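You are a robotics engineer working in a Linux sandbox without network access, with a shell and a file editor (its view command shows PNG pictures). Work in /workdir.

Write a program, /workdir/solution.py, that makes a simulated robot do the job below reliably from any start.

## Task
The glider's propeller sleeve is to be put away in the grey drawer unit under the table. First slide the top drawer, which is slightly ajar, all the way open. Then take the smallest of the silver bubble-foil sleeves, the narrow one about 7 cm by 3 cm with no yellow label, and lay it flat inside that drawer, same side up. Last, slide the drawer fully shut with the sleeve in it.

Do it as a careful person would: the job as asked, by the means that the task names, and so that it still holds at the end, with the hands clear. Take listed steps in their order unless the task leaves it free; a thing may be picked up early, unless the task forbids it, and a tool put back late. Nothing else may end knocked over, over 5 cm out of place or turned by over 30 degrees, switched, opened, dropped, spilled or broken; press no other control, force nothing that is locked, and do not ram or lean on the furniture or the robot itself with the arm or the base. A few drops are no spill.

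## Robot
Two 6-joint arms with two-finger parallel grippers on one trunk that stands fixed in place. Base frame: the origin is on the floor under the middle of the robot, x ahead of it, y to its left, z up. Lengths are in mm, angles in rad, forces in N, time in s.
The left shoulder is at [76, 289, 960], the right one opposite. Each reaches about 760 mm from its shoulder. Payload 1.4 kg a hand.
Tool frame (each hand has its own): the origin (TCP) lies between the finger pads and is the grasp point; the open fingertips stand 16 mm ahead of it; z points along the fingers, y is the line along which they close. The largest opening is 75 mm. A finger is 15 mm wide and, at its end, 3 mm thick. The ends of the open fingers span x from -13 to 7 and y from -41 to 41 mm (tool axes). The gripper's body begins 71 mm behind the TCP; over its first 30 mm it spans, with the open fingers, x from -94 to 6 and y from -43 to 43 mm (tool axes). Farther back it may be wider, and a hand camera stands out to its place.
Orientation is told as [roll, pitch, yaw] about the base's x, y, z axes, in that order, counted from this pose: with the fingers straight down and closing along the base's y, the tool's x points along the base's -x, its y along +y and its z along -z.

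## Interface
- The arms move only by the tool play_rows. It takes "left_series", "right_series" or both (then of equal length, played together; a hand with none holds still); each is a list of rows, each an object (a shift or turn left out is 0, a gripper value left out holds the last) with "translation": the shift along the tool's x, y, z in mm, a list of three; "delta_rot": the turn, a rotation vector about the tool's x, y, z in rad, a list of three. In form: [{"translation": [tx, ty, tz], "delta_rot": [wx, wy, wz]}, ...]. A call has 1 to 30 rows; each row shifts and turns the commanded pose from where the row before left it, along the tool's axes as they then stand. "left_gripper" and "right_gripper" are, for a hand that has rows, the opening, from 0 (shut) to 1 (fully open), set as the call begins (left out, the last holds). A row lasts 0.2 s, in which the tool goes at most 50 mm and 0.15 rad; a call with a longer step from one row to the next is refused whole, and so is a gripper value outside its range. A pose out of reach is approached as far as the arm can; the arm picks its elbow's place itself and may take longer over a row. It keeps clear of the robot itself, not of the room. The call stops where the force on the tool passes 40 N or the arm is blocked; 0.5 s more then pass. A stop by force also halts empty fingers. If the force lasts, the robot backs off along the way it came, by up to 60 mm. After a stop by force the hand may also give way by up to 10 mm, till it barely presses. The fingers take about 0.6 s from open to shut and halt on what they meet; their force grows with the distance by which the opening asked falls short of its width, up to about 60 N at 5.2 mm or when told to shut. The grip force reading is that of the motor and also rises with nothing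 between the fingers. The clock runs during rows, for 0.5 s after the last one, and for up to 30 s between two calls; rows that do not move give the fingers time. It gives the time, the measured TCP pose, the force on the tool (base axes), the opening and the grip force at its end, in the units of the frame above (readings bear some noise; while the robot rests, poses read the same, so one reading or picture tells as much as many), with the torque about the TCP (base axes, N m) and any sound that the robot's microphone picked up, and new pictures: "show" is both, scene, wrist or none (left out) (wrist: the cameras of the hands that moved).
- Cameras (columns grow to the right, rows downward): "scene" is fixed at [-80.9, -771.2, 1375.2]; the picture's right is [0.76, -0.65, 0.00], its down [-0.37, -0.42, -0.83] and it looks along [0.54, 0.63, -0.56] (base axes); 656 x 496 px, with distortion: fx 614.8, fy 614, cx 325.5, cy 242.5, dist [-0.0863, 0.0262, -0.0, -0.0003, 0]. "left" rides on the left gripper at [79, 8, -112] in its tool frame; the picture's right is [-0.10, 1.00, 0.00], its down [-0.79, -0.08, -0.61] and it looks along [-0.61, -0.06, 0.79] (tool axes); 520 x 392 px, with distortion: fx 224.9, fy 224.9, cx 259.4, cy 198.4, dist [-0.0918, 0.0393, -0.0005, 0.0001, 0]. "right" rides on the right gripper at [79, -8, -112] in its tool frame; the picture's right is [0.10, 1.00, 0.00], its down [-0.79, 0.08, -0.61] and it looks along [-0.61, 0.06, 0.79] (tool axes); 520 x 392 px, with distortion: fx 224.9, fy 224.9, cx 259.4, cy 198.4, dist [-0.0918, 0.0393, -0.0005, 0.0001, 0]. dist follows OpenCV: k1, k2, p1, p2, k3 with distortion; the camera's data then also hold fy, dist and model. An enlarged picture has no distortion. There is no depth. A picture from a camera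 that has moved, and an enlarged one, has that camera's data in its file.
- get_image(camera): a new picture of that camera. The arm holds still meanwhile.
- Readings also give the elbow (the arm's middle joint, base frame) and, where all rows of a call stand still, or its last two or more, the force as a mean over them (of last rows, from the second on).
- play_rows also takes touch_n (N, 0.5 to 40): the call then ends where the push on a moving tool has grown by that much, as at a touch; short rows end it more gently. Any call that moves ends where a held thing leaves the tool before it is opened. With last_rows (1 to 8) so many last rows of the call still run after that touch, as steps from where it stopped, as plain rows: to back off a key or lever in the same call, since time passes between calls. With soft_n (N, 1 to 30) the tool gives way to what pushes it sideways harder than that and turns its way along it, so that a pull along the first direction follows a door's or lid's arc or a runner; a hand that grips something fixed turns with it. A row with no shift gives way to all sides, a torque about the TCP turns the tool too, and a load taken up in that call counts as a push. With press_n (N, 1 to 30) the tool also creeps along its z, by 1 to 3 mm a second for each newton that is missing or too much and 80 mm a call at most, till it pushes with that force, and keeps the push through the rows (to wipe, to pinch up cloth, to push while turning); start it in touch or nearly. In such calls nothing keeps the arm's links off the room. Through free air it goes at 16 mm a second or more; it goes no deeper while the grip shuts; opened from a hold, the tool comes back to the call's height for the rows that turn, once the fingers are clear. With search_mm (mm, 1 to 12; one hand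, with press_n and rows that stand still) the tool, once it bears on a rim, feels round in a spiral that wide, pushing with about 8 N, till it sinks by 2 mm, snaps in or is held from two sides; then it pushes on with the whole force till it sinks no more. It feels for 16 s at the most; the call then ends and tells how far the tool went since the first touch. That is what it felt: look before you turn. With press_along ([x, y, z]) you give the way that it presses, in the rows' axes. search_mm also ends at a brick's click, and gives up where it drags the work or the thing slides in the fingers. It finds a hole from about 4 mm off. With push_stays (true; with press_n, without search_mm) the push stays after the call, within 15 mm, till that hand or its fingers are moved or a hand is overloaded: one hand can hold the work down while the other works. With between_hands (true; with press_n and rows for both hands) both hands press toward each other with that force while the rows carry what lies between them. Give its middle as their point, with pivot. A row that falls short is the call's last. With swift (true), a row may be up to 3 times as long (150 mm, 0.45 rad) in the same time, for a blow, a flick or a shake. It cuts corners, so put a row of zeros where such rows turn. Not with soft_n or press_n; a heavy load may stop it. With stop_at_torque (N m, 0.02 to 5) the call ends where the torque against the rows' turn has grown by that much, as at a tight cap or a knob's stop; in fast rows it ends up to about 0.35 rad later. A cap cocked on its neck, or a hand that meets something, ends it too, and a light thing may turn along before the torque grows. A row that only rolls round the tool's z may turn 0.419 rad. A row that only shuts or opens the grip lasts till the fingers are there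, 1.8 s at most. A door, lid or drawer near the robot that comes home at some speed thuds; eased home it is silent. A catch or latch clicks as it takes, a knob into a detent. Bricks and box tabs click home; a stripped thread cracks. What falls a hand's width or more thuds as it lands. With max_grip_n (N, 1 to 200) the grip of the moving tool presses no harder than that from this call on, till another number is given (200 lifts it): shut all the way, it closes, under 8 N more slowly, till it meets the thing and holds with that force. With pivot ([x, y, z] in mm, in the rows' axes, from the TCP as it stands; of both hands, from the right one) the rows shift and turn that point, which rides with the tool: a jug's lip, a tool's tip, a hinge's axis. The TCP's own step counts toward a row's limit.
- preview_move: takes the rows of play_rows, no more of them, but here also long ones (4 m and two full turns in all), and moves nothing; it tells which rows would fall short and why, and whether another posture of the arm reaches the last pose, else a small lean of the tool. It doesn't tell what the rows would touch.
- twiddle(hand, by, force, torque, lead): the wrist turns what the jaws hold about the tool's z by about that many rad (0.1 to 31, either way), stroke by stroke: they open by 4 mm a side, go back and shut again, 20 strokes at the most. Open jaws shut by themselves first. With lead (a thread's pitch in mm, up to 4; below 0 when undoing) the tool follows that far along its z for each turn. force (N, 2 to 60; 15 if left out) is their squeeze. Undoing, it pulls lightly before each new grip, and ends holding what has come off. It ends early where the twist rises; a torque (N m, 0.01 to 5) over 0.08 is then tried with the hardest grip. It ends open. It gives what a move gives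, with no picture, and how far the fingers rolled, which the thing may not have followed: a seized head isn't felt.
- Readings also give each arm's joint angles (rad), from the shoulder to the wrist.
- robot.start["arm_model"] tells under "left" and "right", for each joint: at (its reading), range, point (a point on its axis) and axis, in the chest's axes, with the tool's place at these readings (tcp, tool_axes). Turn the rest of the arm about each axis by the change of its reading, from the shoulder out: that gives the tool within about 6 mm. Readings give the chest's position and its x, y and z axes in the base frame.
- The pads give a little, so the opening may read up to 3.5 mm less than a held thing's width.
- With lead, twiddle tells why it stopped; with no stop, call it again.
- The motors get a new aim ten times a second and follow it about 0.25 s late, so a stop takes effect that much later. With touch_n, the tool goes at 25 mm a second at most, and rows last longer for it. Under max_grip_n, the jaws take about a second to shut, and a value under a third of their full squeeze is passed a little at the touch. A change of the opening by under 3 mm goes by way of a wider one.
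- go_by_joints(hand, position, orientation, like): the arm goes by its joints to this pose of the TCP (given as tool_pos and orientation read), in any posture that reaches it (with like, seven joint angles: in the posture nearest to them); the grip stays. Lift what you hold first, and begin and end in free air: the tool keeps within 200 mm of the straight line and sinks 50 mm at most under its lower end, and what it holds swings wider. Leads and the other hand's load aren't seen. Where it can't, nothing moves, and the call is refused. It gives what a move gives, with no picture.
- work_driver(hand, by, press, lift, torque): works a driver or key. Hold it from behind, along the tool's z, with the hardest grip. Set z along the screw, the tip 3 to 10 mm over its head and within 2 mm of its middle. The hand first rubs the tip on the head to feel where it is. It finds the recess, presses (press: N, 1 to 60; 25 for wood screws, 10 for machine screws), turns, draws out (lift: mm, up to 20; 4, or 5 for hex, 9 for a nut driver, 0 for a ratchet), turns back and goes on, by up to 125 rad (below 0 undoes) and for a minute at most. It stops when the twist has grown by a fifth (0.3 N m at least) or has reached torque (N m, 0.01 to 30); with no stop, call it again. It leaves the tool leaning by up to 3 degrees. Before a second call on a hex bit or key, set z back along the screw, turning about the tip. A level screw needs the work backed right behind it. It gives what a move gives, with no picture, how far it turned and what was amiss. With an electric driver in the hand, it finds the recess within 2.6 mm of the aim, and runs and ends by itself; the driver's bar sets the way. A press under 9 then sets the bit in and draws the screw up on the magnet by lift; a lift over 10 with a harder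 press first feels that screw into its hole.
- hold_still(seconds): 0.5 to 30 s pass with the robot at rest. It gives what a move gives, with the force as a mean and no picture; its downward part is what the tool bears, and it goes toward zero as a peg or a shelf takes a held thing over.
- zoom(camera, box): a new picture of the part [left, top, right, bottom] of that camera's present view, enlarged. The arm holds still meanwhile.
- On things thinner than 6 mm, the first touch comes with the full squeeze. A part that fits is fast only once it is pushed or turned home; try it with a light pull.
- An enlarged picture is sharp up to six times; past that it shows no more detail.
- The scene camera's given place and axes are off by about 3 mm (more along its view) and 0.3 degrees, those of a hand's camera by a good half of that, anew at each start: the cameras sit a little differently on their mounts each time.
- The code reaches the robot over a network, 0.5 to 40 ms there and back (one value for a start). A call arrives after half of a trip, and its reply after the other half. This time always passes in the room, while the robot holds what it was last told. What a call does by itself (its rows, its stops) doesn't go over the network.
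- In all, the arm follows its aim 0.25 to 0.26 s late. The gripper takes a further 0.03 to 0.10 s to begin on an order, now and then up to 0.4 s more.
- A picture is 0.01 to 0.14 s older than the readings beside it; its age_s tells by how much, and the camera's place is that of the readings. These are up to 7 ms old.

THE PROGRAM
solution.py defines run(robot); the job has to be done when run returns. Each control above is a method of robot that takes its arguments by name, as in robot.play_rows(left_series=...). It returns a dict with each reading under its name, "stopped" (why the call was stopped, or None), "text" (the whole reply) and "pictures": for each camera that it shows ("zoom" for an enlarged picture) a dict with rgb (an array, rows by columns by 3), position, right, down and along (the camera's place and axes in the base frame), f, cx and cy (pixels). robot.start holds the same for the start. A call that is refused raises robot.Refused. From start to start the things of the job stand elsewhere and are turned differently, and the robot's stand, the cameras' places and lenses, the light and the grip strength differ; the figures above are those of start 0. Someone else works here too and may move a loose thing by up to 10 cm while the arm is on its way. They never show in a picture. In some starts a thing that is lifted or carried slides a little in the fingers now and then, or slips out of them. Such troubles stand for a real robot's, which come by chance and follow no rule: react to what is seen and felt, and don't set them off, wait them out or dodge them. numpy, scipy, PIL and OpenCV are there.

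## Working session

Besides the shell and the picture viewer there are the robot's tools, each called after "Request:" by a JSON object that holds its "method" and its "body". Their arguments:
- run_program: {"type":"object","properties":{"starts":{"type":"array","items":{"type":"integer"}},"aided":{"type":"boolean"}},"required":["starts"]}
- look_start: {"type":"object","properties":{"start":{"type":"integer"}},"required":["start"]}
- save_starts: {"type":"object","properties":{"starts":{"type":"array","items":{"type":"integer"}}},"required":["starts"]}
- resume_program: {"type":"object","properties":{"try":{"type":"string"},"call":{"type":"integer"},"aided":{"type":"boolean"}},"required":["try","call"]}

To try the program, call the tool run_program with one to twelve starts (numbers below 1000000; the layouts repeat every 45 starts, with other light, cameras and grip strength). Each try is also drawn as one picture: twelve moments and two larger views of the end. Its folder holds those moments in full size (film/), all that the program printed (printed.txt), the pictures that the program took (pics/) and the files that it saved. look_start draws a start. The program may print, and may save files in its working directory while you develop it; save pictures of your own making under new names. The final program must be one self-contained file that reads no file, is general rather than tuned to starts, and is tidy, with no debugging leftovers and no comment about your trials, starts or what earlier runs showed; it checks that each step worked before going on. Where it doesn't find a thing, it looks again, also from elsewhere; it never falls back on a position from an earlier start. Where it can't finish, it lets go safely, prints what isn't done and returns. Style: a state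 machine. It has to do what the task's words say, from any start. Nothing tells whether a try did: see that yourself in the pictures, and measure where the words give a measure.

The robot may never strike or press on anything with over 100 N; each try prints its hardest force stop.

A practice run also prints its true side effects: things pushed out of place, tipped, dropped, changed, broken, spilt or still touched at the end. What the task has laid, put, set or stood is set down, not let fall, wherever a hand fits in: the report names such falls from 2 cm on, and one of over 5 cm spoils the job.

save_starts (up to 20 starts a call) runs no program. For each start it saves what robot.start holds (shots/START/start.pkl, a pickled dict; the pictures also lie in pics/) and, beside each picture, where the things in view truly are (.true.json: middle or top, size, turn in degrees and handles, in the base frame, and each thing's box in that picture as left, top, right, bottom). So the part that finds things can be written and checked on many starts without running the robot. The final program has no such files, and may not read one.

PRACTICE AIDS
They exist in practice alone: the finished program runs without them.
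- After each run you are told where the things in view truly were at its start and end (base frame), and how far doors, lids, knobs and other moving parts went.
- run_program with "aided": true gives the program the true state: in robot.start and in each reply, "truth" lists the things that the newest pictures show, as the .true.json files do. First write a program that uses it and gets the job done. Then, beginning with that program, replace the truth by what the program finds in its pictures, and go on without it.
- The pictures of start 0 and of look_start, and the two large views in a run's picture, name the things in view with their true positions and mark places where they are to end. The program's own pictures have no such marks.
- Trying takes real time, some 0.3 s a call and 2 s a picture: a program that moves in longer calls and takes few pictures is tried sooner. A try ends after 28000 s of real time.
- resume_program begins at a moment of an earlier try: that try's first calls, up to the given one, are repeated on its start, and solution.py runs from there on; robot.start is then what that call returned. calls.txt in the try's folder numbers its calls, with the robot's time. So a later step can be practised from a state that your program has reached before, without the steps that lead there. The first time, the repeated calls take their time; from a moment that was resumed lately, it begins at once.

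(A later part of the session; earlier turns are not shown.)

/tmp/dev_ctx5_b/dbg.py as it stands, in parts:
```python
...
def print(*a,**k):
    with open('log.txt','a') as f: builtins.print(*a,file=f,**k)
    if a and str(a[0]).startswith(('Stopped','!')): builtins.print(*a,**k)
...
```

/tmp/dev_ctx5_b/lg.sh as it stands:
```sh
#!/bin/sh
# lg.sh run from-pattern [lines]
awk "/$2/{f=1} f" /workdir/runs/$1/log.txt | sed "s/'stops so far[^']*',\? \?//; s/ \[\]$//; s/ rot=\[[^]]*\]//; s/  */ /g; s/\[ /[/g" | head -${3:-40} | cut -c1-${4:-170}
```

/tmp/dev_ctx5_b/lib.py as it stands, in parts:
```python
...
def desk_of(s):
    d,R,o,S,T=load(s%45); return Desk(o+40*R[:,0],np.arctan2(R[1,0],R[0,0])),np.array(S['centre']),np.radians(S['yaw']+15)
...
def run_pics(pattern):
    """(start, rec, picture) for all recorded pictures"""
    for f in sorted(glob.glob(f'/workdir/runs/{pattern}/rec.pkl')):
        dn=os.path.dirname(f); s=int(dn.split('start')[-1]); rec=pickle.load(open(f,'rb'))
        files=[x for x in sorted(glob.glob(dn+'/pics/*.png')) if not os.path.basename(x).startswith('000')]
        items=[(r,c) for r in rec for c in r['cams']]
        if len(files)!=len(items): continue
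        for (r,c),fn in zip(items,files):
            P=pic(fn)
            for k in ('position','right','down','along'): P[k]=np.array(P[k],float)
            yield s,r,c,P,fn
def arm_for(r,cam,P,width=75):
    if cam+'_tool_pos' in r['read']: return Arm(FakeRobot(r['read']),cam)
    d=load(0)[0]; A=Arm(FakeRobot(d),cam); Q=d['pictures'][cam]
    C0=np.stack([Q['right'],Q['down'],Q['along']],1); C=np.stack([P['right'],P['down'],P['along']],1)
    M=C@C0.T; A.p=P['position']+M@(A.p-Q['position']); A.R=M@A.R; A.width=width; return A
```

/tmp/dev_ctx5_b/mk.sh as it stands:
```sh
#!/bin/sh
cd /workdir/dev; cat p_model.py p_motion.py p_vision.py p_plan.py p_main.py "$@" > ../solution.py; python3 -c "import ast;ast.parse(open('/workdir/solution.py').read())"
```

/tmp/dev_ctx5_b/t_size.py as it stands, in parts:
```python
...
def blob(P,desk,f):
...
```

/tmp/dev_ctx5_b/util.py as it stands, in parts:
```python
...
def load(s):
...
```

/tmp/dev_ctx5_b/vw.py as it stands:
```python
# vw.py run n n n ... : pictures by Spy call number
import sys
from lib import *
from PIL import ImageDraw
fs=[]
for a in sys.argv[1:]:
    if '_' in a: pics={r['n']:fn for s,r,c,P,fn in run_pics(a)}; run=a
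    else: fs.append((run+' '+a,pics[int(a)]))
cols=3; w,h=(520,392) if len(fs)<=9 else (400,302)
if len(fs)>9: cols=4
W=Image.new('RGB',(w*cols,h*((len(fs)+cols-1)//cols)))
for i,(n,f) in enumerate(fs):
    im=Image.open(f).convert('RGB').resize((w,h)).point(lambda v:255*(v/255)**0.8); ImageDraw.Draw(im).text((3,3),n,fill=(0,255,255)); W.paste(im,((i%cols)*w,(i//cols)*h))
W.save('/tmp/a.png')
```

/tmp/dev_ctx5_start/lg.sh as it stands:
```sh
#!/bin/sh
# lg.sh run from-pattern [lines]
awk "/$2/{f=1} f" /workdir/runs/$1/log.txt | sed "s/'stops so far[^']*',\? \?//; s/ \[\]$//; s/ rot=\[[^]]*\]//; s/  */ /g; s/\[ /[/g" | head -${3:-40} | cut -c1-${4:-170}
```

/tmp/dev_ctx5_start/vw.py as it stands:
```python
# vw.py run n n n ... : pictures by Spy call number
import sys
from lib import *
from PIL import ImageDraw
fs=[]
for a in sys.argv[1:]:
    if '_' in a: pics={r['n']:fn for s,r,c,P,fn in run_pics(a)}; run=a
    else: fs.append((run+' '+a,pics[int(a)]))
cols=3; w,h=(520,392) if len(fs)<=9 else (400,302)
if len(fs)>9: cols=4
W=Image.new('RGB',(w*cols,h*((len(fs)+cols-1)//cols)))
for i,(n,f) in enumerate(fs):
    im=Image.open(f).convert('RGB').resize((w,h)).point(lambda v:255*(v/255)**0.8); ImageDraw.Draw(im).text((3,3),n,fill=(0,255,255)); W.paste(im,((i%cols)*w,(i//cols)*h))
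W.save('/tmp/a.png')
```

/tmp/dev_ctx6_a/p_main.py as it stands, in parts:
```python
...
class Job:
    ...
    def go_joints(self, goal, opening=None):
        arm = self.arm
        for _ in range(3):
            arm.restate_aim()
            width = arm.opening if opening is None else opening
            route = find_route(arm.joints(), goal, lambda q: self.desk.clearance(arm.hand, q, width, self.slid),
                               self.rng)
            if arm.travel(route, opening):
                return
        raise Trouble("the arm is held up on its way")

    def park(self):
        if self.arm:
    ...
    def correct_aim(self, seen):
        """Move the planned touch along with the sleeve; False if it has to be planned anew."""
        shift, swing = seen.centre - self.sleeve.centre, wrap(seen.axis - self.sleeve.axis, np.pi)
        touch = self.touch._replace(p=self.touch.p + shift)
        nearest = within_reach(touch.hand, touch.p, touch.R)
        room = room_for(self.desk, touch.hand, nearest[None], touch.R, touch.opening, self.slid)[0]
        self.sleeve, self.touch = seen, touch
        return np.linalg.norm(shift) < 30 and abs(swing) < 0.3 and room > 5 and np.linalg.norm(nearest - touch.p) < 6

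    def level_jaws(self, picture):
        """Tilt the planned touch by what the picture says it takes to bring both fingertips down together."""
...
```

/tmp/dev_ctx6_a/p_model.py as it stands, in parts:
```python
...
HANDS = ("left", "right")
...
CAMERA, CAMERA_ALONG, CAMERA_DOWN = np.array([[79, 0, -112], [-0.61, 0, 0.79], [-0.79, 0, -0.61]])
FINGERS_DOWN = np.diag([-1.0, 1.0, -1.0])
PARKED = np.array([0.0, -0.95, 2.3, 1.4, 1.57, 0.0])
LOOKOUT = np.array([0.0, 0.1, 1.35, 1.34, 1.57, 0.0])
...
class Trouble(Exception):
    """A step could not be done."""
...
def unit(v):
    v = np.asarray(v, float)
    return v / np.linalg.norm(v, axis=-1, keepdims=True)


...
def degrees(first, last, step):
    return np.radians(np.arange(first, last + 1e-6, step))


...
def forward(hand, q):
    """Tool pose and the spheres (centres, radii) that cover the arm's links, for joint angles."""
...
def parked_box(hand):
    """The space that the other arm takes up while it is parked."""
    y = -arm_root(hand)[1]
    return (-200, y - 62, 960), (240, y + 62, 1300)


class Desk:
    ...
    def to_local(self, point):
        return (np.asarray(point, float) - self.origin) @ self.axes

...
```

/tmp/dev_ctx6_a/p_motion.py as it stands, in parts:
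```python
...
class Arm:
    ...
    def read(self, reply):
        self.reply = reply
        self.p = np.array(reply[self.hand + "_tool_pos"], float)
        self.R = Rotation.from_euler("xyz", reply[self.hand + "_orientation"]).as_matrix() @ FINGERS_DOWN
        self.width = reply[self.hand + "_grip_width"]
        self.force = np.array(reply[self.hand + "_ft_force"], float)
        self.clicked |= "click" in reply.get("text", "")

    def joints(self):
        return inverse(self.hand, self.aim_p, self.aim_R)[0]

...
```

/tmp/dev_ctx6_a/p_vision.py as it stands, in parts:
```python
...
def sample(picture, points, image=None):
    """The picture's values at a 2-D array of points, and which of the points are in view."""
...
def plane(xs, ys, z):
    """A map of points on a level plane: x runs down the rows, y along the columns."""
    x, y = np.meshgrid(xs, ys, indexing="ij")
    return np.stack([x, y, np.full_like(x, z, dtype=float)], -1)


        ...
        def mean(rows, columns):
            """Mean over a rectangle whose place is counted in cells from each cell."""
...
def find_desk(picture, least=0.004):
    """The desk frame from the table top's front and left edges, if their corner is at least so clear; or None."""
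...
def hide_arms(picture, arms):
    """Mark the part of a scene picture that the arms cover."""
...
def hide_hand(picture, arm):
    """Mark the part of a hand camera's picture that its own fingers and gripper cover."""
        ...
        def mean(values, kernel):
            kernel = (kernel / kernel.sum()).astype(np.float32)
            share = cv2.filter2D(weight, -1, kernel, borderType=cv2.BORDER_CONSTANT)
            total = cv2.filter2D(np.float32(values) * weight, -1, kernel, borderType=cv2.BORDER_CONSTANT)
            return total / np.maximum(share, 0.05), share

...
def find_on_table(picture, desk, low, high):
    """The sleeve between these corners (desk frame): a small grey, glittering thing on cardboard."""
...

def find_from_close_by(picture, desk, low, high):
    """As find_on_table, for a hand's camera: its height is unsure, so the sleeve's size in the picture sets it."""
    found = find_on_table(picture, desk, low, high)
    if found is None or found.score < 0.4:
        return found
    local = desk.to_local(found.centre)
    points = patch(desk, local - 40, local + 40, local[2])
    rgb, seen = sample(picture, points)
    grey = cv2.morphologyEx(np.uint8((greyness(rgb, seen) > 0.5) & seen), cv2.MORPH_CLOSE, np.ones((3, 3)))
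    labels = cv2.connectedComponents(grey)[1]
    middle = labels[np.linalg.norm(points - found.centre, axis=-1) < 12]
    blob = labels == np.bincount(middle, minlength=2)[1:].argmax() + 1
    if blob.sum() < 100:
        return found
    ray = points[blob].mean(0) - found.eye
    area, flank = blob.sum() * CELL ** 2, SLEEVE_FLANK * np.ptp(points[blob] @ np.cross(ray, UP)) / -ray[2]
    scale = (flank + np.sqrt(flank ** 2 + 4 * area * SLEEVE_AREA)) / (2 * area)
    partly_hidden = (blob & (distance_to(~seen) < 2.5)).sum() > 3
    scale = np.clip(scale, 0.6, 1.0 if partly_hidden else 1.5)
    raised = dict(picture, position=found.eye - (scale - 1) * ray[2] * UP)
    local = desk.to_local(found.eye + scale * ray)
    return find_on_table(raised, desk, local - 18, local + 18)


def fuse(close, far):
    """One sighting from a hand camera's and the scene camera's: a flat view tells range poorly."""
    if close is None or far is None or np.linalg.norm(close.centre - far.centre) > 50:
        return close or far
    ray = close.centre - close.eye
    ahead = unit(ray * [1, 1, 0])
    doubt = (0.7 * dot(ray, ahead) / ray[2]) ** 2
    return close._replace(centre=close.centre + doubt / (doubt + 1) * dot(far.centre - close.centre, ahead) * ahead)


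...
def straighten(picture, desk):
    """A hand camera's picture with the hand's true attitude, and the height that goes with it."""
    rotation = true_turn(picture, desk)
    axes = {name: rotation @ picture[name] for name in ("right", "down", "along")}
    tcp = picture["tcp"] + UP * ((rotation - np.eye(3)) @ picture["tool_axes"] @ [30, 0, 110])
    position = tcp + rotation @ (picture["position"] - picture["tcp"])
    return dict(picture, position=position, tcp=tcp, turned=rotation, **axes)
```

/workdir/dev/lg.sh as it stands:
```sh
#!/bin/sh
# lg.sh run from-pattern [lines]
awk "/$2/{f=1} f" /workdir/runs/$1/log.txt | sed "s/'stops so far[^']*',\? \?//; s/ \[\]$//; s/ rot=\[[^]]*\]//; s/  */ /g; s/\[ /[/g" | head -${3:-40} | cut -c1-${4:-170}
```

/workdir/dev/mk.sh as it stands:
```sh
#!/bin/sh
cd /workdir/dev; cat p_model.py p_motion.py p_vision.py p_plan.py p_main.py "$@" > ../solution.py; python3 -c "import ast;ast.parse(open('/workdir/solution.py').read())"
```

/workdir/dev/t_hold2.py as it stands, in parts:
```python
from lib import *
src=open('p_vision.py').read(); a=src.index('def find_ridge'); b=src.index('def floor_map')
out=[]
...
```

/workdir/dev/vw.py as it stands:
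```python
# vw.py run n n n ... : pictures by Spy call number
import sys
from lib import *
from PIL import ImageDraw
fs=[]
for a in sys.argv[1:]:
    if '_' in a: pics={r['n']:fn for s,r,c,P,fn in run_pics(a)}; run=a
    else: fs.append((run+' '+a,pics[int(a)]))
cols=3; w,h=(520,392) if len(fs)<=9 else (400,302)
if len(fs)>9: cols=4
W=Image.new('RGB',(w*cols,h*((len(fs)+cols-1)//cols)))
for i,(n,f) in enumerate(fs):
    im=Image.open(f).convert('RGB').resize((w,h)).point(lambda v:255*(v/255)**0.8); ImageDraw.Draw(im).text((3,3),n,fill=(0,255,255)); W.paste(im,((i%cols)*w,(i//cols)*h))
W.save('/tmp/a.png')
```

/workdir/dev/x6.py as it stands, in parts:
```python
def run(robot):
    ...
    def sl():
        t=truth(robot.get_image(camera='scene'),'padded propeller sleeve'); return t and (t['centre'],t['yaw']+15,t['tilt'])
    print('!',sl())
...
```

```bash
cd /workdir/dev; ./lg.sh 037_start311 "== find_sleeve" 400 150 | tail -n +61 | grep -E "==|plan_|fuse|jaw|r l t" | grep -v "== approach" | head -80 | cut -c1-110; python3 vw.py 037_start274 51 59 037_start311 96
```

```text
 plan_grasp left [626.5 183.1 816.4] head -69 pitch 46 roll 0
 1r l t=137.7 p=[626.7 182. 882.7] err=[0.2 -1.1 4.3] F=[-14.3 -0.8 -1.7] w=74.9 gf=0.1 
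 fuse [627.3 178.5 804.5]
 jaw tilt 7.6 sag -13
 plan_grasp left [625.5 183. 816.4] head -69 pitch 46 roll 0
 1r l t=140.1 p=[625.5 182.2 881.8] err=[-0. -0.8 3.4] F=[-3.9 -0.2 0.3] w=74.9 gf=0.0 
 fuse [626.3 177.8 804.5]
 jaw tilt 7.5 sag -13
 plan_grasp left [624.6 182.4 816.4] head -69 pitch 46 roll 0
 1r l t=142.6 p=[625. 181.9 881.6] err=[0.4 -0.5 3.2] F=[-6.6 -0.2 -0.3] w=74.9 gf=0.0 
 fuse [626.6 177.1 804.5]
 jaw tilt 7.4 sag -12
 plan_grasp left [624.9 181.6 816.4] head -69 pitch 46 roll 0
 1r l t=145.0 p=[625.1 181.9 881.6] err=[0.2 0.3 3.2] F=[-6.4 -0.4 -0.8] w=74.9 gf=0.1 
 fuse [626.8 177.3 804.5]
 jaw tilt 7.5 sag -12
 plan_grasp left [625. 181.8 816.4] head -69 pitch 46 roll 0
 1r l t=147.5 p=[625.1 181.9 881.7] err=[0.1 0.1 3.3] F=[-5.8 0.6 -0.2] w=74.9 gf=0.1 
 fuse [626.5 177.7 804.5]
 jaw tilt 7.6 sag -12
 plan_grasp left [624.8 182.2 816.4] head -69 pitch 46 roll 0
 1r l t=149.9 p=[625.2 181.9 881.7] err=[0.4 -0.3 3.3] F=[-6. -0.5 -0.6] w=74.9 gf=0.0 
 fuse [626.7 177. 804.5]
 jaw tilt 7.5 sag -12
 plan_grasp left [625. 181.5 816.4] head -69 pitch 46 roll 0
 1r l t=152.4 p=[625. 181. 881.3] err=[0. -0.5 2.9] F=[-13.7 0.7 -2. ] w=74.9 gf=0.1 
 fuse [626.3 176.6 804.5]
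 jaw tilt 7.5 sag -13
 plan_grasp left [624.6 181.2 816.4] head -69 pitch 46 roll 0
 1r l t=155.9 p=[625.1 181.8 881.3] err=[0.5 0.6 2.9] F=[-7.6 -0.2 -0.7] w=74.9 gf=0.0 
 fuse [624.8 177. 804.5]
 jaw tilt 7.5 sag -12
== touch_down slid 445
 10r l t=160.1 p=[622.3 181.4 823.2] err=[4.1 -0.4 11.8] F=[2.5 0.2 2.3] w=74.9 gf=0.0 
 1r l t=160.8 p=[619.5 181.3 816.2] err=[1.3 -0.5 9.8] F=[-8.4 -0.4 1.1] w=74.9 gf=0.0 
 1r l t=161.5 p=[624.2 180.3 824.6] err=[6. -1.5 23.2] F=[-6.4 0.1 3.8] w=74.9 gf=0.0 
 1r l t=162.3 p=[620.1 180.5 814.2] err=[1.9 -1.3 17.8] F=[-8.4 0.1 2.9] w=74.9 gf=0.0 
 1r l t=163.0 p=[619.2 180.4 813.6] err=[1. -1.4 22.2] F=[-7.3 -0.2 4.1] w=74.9 gf=0.1 
 1r l t=163.8 p=[619.3 180.1 813.3] err=[1.1 -1.7 26.9] F=[-7.7 1. 4.7] w=74.6 gf=0.1 
 jaw tilt 0.2 sag -12
 8r l t=167.3 p=[611.1 181.4 836.3] err=[-1.5 -0.8 -7.7] F=[5.4 -0.3 -0.6] w=74.9 gf=0.1 
 plan_grasp left [639.7 160.5 816.4] head -63 pitch 46 roll 0
 3r l t=169.5 p=[641.7 160.4 883.6] err=[2. -0.1 5.2] F=[-13.2 0.8 -1.5] w=74.9 gf=0.0 
 fuse [624.7 181.5 804.5]
 jaw tilt 7.6 sag -10
 plan_grasp left [622.8 185.2 817.1] head -63 pitch 54 roll 0
 2r l t=174.2 p=[615.9 183. 861.9] err=[-6.9 -2.2 -17.2] F=[3.5 -0.7 -1.5] w=74.9 gf=0.1 
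 fuse [631.4 179.6 804.5]
 jaw tilt 4.6 sag 6
 plan_grasp left [629.7 184.2 816.4] head -69 pitch 46 roll 0
 2r l t=177.8 p=[627.5 183.6 874.5] err=[-2.2 -0.6 -3.9] F=[1.1 -0.6 -0.5] w=74.9 gf=0.1 
 fuse [635.1 179.5 804.5]
 jaw tilt 5.0 sag 8
 plan_grasp left [633.1 183.6 816.8] head -63 pitch 50 roll 0
 2r l t=181.4 p=[632.5 184.4 877.9] err=[-0.6 0.8 -0.9] F=[-8. 1.2 -1.3] w=74.9 gf=0.0 
 fuse [632.6 177.4 804.5]
 jaw tilt 6.7 sag -7
== touch_down slid 445
 9r l t=185.4 p=[629.6 180.6 826.3] err=[4.5 -1.3 9.1] F=[2.7 -1. 1.3] w=74.9 gf=0.0 
 1r l t=186.2 p=[627.6 181.3 823.2] err=[2.5 -0.6 11. ] F=[-12.1 0. 0.5] w=74.9 gf=0.0 
 1r l t=186.9 p=[627.8 180.9 819.4] err=[2.7 -1. 12.2] F=[-12.7 0.1 1.6] w=74.9 gf=0.0 
 1r l t=187.6 p=[626.6 181.5 814.6] err=[1.5 -0.4 12.4] F=[-5.3 0.5 2.9] w=74.9 gf=0.1 
 1r l t=188.4 p=[626.4 181.1 816.5] err=[1.3 -0.8 19.3] F=[-12.6 0.8 2.5] w=74.9 gf=0.0 
 1r l t=189.3 p=[624.7 180.6 815.2] err=[-0.4 -1.3 23. ] F=[-2.8 0.7 4.6] w=74.9 gf=0.0 
 jaw tilt 0.3 sag -7
== pick_up slid 445
 1r l t=192.5 p=[623.9 180.5 813.5] err=[-1.2 -1.4 17.3] F=[-10.4 0.2 3.1] w=74.9 gf=0.1 
 8r l t=198.2 p=[629.4 180. 812.9] err=[4.3 -1.9 16.7] F=[1.5 0.4 3.8] w=23.8 gf=5.7 
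 6r l t=199.9 p=[630.4 179.8 813.1] err=[5.3 -2.1 16.9] F=[9. 1.6 4.8] w=23.8 gf=9.1 
 8r l t=202.2 p=[616.1 182.7 846.8] err=[-1.8 0.2 -2.5] F=[-7.6 0.3 0.3] w=23.8 gf=9.4 
== lay_down slid 445
 plan_carry 45 spots; [271.7 128.4 594.8] head -18 pitch 50 roll 0
 30r l t=211.3 p=[412.8 40.8 702.7] err=[-0.5 0.2 62.9] F=[-2.7 1.6 2.7] w=23.8 gf=9.3 
 3r l t=212.4 p=[412. 40.6 642.3] err=[-1.3 0. 2.5] F=[-2.5 1. 3.7] w=23.8 gf=9.3 
 5r l t=214.0 p=[412.3 40.3 607.1] err=[-1. -0.3 2.3] F=[-2.4 1. 2.9] w=23.8 gf=9.4 
 1r l t=214.7 p=[412.3 40. 602.2] err=[-1. -0.6 2.4] F=[-1.8 -0.1 3. ] w=23.8 gf=9.3 
 1r l t=215.5 p=[412.4 39.9 597.4] err=[-0.9 -0.7 2.6] F=[-2.5 0.9 2.3] w=23.8 gf=8.8 
 1r l t=216.2 p=[412.2 39.3 592.6] err=[-1.1 -1.3 2.8] F=[-1. 0.8 3.8] w=23.8 gf=8.3 
 1r l t=216.9 p=[413.1 39.7 587.5] err=[-0.2 -0.9 2.7] F=[0.6 -0.9 1.3] w=23.8 gf=8.8 
 1r l t=217.7 p=[414. 38.8 583.9] err=[0.7 -1.8 4.1] F=[-3.1 1.7 5.1] w=23.8 gf=9.2 
```

View /tmp/a.png

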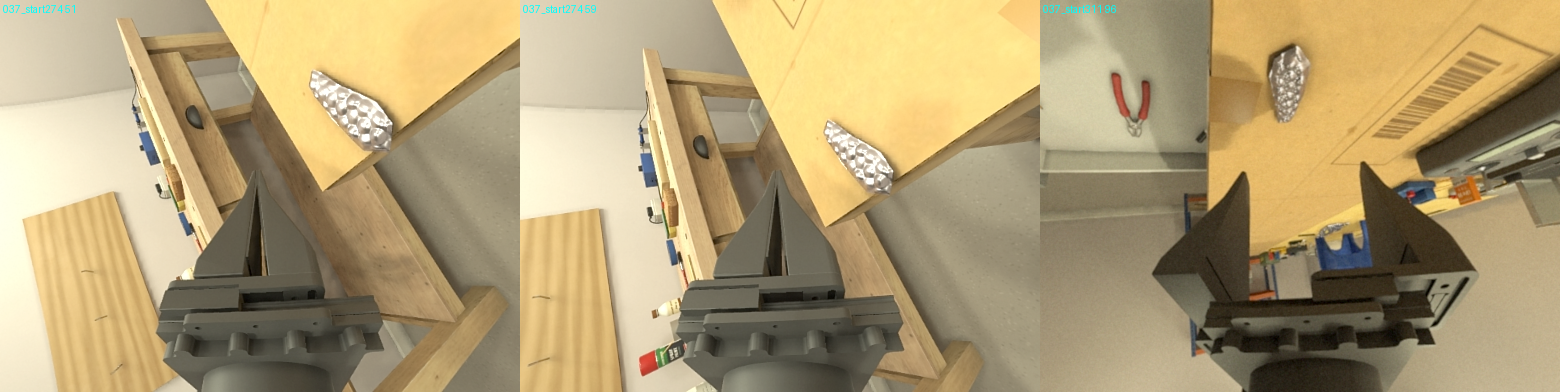

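```bash
cd /workdir/dev; grep -h "robot's body" ../runs/02[6-9]*/log.txt ../runs/03*/log.txt | sed -E 's/^ *([0-9]+r) (.) t=[0-9.]+ p=(\[[^]]*\]).* w=([0-9.]+).*\(row ([0-9]+):.*short by ([0-9.]+).*/\1 \2 \3 w\4 row\5 \6/' | awk '{$1=$1};1' | head -50; python3 -c "
from lib import *
for q in ([0,-0.95,2.3,1.4,1.57,0],[0,-0.85,2.2,1.35,1.57,0],[0,-0.8,2.1,1.35,1.57,0]):
    p,R,c,r=forward('left',np.array(q)); print(p.round(),(p+R@CAMERA).round(),c[10:].round().tolist(),np.degrees(sum(q[1:4]))-90)
"
```

```text
2r l [151.9 296.5 986.4] w0.0 row2 9.0
1r l [262.1 250.9 618.4] w12.9 row1 5.0
6r l [252.6 246.9 617.9] w65.6 row1 11.0
1r l [324.8 296.8 624. ] w12.0 row1 6.0
5r l [293.2 298.9 620.3] w66.3 row1 13.0
28r l [148.3 299.3 988. ] w36.1 row28 4.0
1r r [ 316.6 -375.4 624.5] w11.9 row1 4.0
6r r [ 287.8 -372.3 621.9] w65.3 row1 12.0
26r l [147.8 302.2 989.2] w0.0 row26 4.0
1r l [295.7 135.5 622.7] w12.2 row1 5.0
5r l [291.7 -95.5 640.1] w35.8 row5 15.0
1r r [ 320.5 -382.5 624.3] w12.5 row1 5.0
1r l [295.1 80.3 621.3] w12.5 row1 5.0
1r r [306.5 100.3 624.2] w12.7 row1 6.0
1r l [278.5 273.2 624. ] w12.6 row1 5.0
26r r [ 148.4 -298.5 988.4] w0.0 row26 3.0
1r l [276.6 271.1 621.5] w12.6 row1 6.0
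27r r [ 154. -299.9 986.7] w0.0 row27 5.0
26r l [147.3 295.9 988. ] w0.0 row26 3.0
28r l [148.5 297. 988.3] w0.0 row28 4.0
21r r [ 153.7 -299.9 987.5] w44.9 row21 5.0
18r r [ 147.3 -302.8 989.4] w75.0 row18 3.0
26r l [150.3 298.2 987.4] w0.0 row26 5.0
27r r [ 150.1 -301.9 987.4] w0.0 row27 4.0
24r l [149.2 299.1 988.7] w0.0 row24 4.0
25r l [150.8 299. 988.5] w0.0 row25 3.0
1r l [294.4 93.3 623.5] w12.2 row1 6.0
20r r [ 149.2 -301. 988.7] w75.1 row20 3.0
26r l [147. 295.9 987.9] w0.0 row26 4.0
1r l [146.7 298.6 989.7] w0.0 row1 3.0
1r l [146.5 298.8 990.4] w0.0 row1 3.0
29r r [ 147.8 -299.5 987.7] w0.0 row29 5.0
29r l [157.6 296.5 986. ] w0.0 row28 7.0
[142. 300. 987.] [  26.  300. 1060.] [[-135.0, 300.0, 1114.0], [-148.0, 300.0, 1172.0], [91.0, 300.0, 1226.0], [105.0, 300.0, 1193.0], [170.0, 300.0, 1179.0]] 67.56339366097637
[ 170.  300. 1011.] [  51.  300. 1078.] [[-118.0, 300.0, 1134.0], [-131.0, 300.0, 1193.0], [108.0, 300.0, 1246.0], [123.0, 300.0, 1215.0], [189.0, 300.0, 1203.0]] 64.6986046853223
[ 185.  300. 1035.] [  62.  300. 1096.] [[-109.0, 300.0, 1144.0], [-125.0, 300.0, 1202.0], [111.0, 300.0, 1267.0], [127.0, 300.0, 1236.0], [194.0, 300.0, 1228.0]] 61.83381570966819
```

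```bash
cd /workdir/dev; cat > t_park.py <<'EOF'
from lib import *
class A: pass
for q in ([0,-0.95,2.3,1.4,1.57,0],[0,-0.93,2.2,1.4,1.57,0],[0,-0.95,2.2,1.44,1.57,0],[0,-0.85,2.2,1.35,1.57,0]):
    q=np.array(q); p,R,c,r=forward('left',q); print(p.round(),(p+R@CAMERA).round(),c[10:].round().tolist())
    arms=[]
    for h in HANDS:
        a=A(); a.hand=h; a.p,a.R=forward(h,q)[:2]; a.width=75; arms.append(a)
    out=[]
    for s in range(45):
        d=load(s)[0]; T,S,_=desk_of(s); P=hide_arms(d['pictures']['scene'],arms)
        seen=sample(P,S+plane(np.arange(-40,41,8.),np.arange(-40,41,8.),0))[1].mean()
        f=find_desk(P) if q[2]==2.3 and s in (8,42,44) else 1
        if seen<1 or not f: out.append((s,round(float(seen),2),bool(f)))
    print('   hidden',out)
EOF
python3 t_park.py
```

```text
[142. 300. 987.] [  26.  300. 1060.] [[-135.0, 300.0, 1114.0], [-148.0, 300.0, 1172.0], [91.0, 300.0, 1226.0], [105.0, 300.0, 1193.0], [170.0, 300.0, 1179.0]]
   hidden [(0, 0.95, True)]
[ 154.  300. 1014.] [  33.  300. 1078.] [[-132.0, 300.0, 1118.0], [-149.0, 300.0, 1175.0], [85.0, 300.0, 1248.0], [100.0, 300.0, 1217.0], [167.0, 300.0, 1207.0]]
   hidden [(0, 0.95, True)]
[ 144.  300. 1012.] [  24.  300. 1079.] [[-135.0, 300.0, 1114.0], [-154.0, 300.0, 1171.0], [79.0, 300.0, 1248.0], [94.0, 300.0, 1216.0], [160.0, 300.0, 1205.0]]
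   hidden []
[ 170.  300. 1011.] [  51.  300. 1078.] [[-118.0, 300.0, 1134.0], [-131.0, 300.0, 1193.0], [108.0, 300.0, 1246.0], [123.0, 300.0, 1215.0], [189.0, 300.0, 1203.0]]
   hidden [(0, 0.51, True)]
```

```bash
cd /workdir/dev; python3 - <<'EOF'
s=open('p_model.py').read()
s=s.replace("PARKED = np.array([0.0, -0.95, 2.3, 1.4, 1.57, 0.0])","PARKED = np.array([0.0, -0.94, 2.2, 1.42, 1.57, 0.0])")
s=s.replace("(240, y + 62, 1300)","(240, y + 62, 1310)")
open('p_model.py','w').write(s)
s=open('p_main.py').read()
s=s.replace('''                return
        raise Trouble("the arm is held up on its way")
''','''                return
        if np.abs(arm.joints() - goal).max() > 0.12:
            raise Trouble("the arm is held up on its way")
''')
s=s.replace('''        self.sleeve, self.touch = seen, touch
        return np.linalg.norm(shift) < 30 and abs(swing) < 0.3 and room > 5 and np.linalg.norm(nearest - touch.p) < 6
''','''        self.sleeve, self.touch = seen, touch
        fits = room > 5 and np.linalg.norm(nearest - touch.p) < 6
        return np.linalg.norm(shift) < (30 if fits else 5) and abs(swing) < 0.3
''')
open('p_main.py','w').write(s)
s=open('p_vision.py').read()
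s=s.replace('''    if blob.sum() < 100:
        return found
''','''    if blob.sum() < 100 or blob[[0, -1]].any() or blob[:, [0, -1]].any():
        return found
''')
s=s.replace('''    return find_on_table(raised, desk, local - 18, local + 18)
''','''    sized = find_on_table(raised, desk, local - 18, local + 18)
    return sized if sized and sized.score > found.score - 0.1 else found
''')
open('p_vision.py','w').write(s)
EOF
cat t_size.py
```

```text
from lib import *
from multiprocessing import Pool
D=pickle.load(open('/tmp/hov.pkl','rb'))
def blob(P,desk,f):
    l=desk.to_local(f.centre); points=patch(desk,l-45,l+45,804.5); rgb,seen=sample(P,points)
    smooth=cv2.GaussianBlur(rgb,(0,0),0.8); b=smooth[...,2]/(smooth[...,0]+1); c=np.percentile(b[seen],25)
    grey=((b-c)/max(1-c,0.2)>0.25)&seen
    grey=cv2.morphologyEx(grey.astype(np.uint8),cv2.MORPH_CLOSE,np.ones((3,3)))
    n,lab=cv2.connectedComponents(grey); m=len(lab)//2
    k=np.bincount(lab[m-6:m+7,m-6:m+7].ravel(),minlength=2)[1:].argmax()+1; B=lab==k
    if B.sum()<20: return None
    cut=(cv2.dilate(B.astype(np.uint8),np.ones((3,3)))>0)&~np.pad(seen[1:-1,1:-1],1)
    return points[B],cut.sum(),B,rgb
def one(d):
    P=dict(d['P']); desk=Desk(d['o'],d['yaw'])
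    if d['touch']: P['position']=P['position']+UP*(d['rest']-P['tcp'][2])
    l=desk.to_local(d['cen']); f=find_on_table(P,desk,l-90,l+90)
    if f is None or f.score<0.45: return None
    b=blob(P,desk,f)
    if b is None: return None
    pts,cut,B,rgb=b; c=pts.mean(0); ray=c-P['position']; cot=np.hypot(*ray[:2])/-ray[2]; side=unit(np.cross(ray,UP))
    return dict(n=d['n'],touch=d['touch'],area=len(pts)*CELL**2,cot=cot,w=np.ptp(pts@side),cut=cut,c=c,eye=P['position'],cen=d['cen'],f=f.centre,B=B,rgb=rgb,tcp=P['tcp'],p=d['p'],rest=d['rest'],score=f.score)
if __name__=='__main__':
    with Pool(2) as p: R=[r for r in p.map(one,D) if r]
    pickle.dump(R,open('/tmp/size.pkl','wb'))
    for r in R:
        if r['touch'] and r['cut']<4: print(r['n'],f"area {r['area']:.0f} cot {r['cot']:.1f} w {r['w']:.0f} cut {r['cut']}")
```

```bash
cd /workdir/dev; cat > t_close.py <<'EOF'
from lib import *
from multiprocessing import Pool
src=open('/tmp/dev_ctx6_a/p_vision.py').read()
a=src.index('def find_from_close_by'); exec(src[a:src.index('def fuse')].replace('find_from_close_by','old_close'))
def one(pat):
    out=[]
    for s,r,c,P,fn in run_pics(pat):
        t=r['truth'].get('padded propeller sleeve')
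        if c=='scene' or r['tag'] not in('approach','touch_down','rake') or not t or t['centre'][2]<790: continue
        T=desk_of(s)[0]; A=arm_for(r,c,P); P=straighten(dict(hide_hand(P,A),tcp=A.p,tool_axes=A.R),T)
        cen=np.array(t['centre']); l=T.to_local(cen)
        o=old_close(P,T,l-100,l+100); n=find_from_close_by(P,T,l-100,l+100)
        d=lambda f: None if f is None else (round(float(f.score),2),(f.centre-cen)[:2].round().tolist())
        out.append((pat,r['n'],r['tag'],d(o),d(n)))
    return out
if __name__=='__main__':
    pats=[os.path.basename(x) for g in ('028_*','029_*','030_*','032_*','037_*') for x in glob.glob('/workdir/runs/'+g)]
    with Pool(2) as p: R=sum(p.map(one,pats),[])
    print(len(R))
    for r in R:
        if r[3]!=r[4] and not (r[0].endswith('274') and r[1]>70): print(r)
EOF
time python3 t_close.py
```

```text
213
('029_start139', 51, 'approach', (0.46, [-64.0, -8.0]), (0.9, [6.0, -9.0]))
('037_start274', 51, 'approach', (0.48, [-56.0, -10.0]), (0.9, [3.0, -4.0]))
('037_start274', 55, 'approach', (0.9, [1.0, -7.0]), (0.59, [88.0, -26.0]))
('037_start274', 59, 'approach', (0.41, [-64.0, -6.0]), (0.91, [5.0, -2.0]))
('037_start274', 65, 'approach', (0.46, [-57.0, -9.0]), (0.91, [5.0, -4.0]))
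('037_start276', 48, 'approach', None, (0.79, [104.0, -27.0]))
real	1m11.087s
user	2m18.491s
sys	0m0.726s
```

```bash
cd /workdir/dev; python3 - <<'EOF'
s=open('p_vision.py').read()
s=s.replace('''    if blob.sum() < 100 or blob[[0, -1]].any() or blob[:, [0, -1]].any():
''','''    if blob.sum() < 100:
''')
s=s.replace('''    return sized if sized and sized.score > found.score - 0.1 else found
''','''    is_steep = unit(ray)[2] < -0.45
    return found if is_steep and sized and sized.score < found.score - 0.1 else sized
''')
s=s.replace('''    """As find_on_table, for a hand's camera: its height is unsure, so the sleeve's size in the picture sets it."""
''','''    """As find_on_table, for a hand's camera: its height is unsure, so the sleeve's size in the picture sets it.

    At the table's edge the sleeve may merge with the grey floor; a steep view then does without the size.
    """
''')
open('p_vision.py','w').write(s)
EOF
python3 t_close.py; ./mk.sh dbg.py aid.py
```

```text
213
('029_start139', 51, 'approach', (0.46, [-64.0, -8.0]), (0.9, [6.0, -9.0]))
('037_start274', 51, 'approach', (0.48, [-56.0, -10.0]), (0.9, [3.0, -4.0]))
('037_start274', 59, 'approach', (0.41, [-64.0, -6.0]), (0.91, [5.0, -2.0]))
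('037_start274', 65, 'approach', (0.46, [-57.0, -9.0]), (0.91, [5.0, -4.0]))
```

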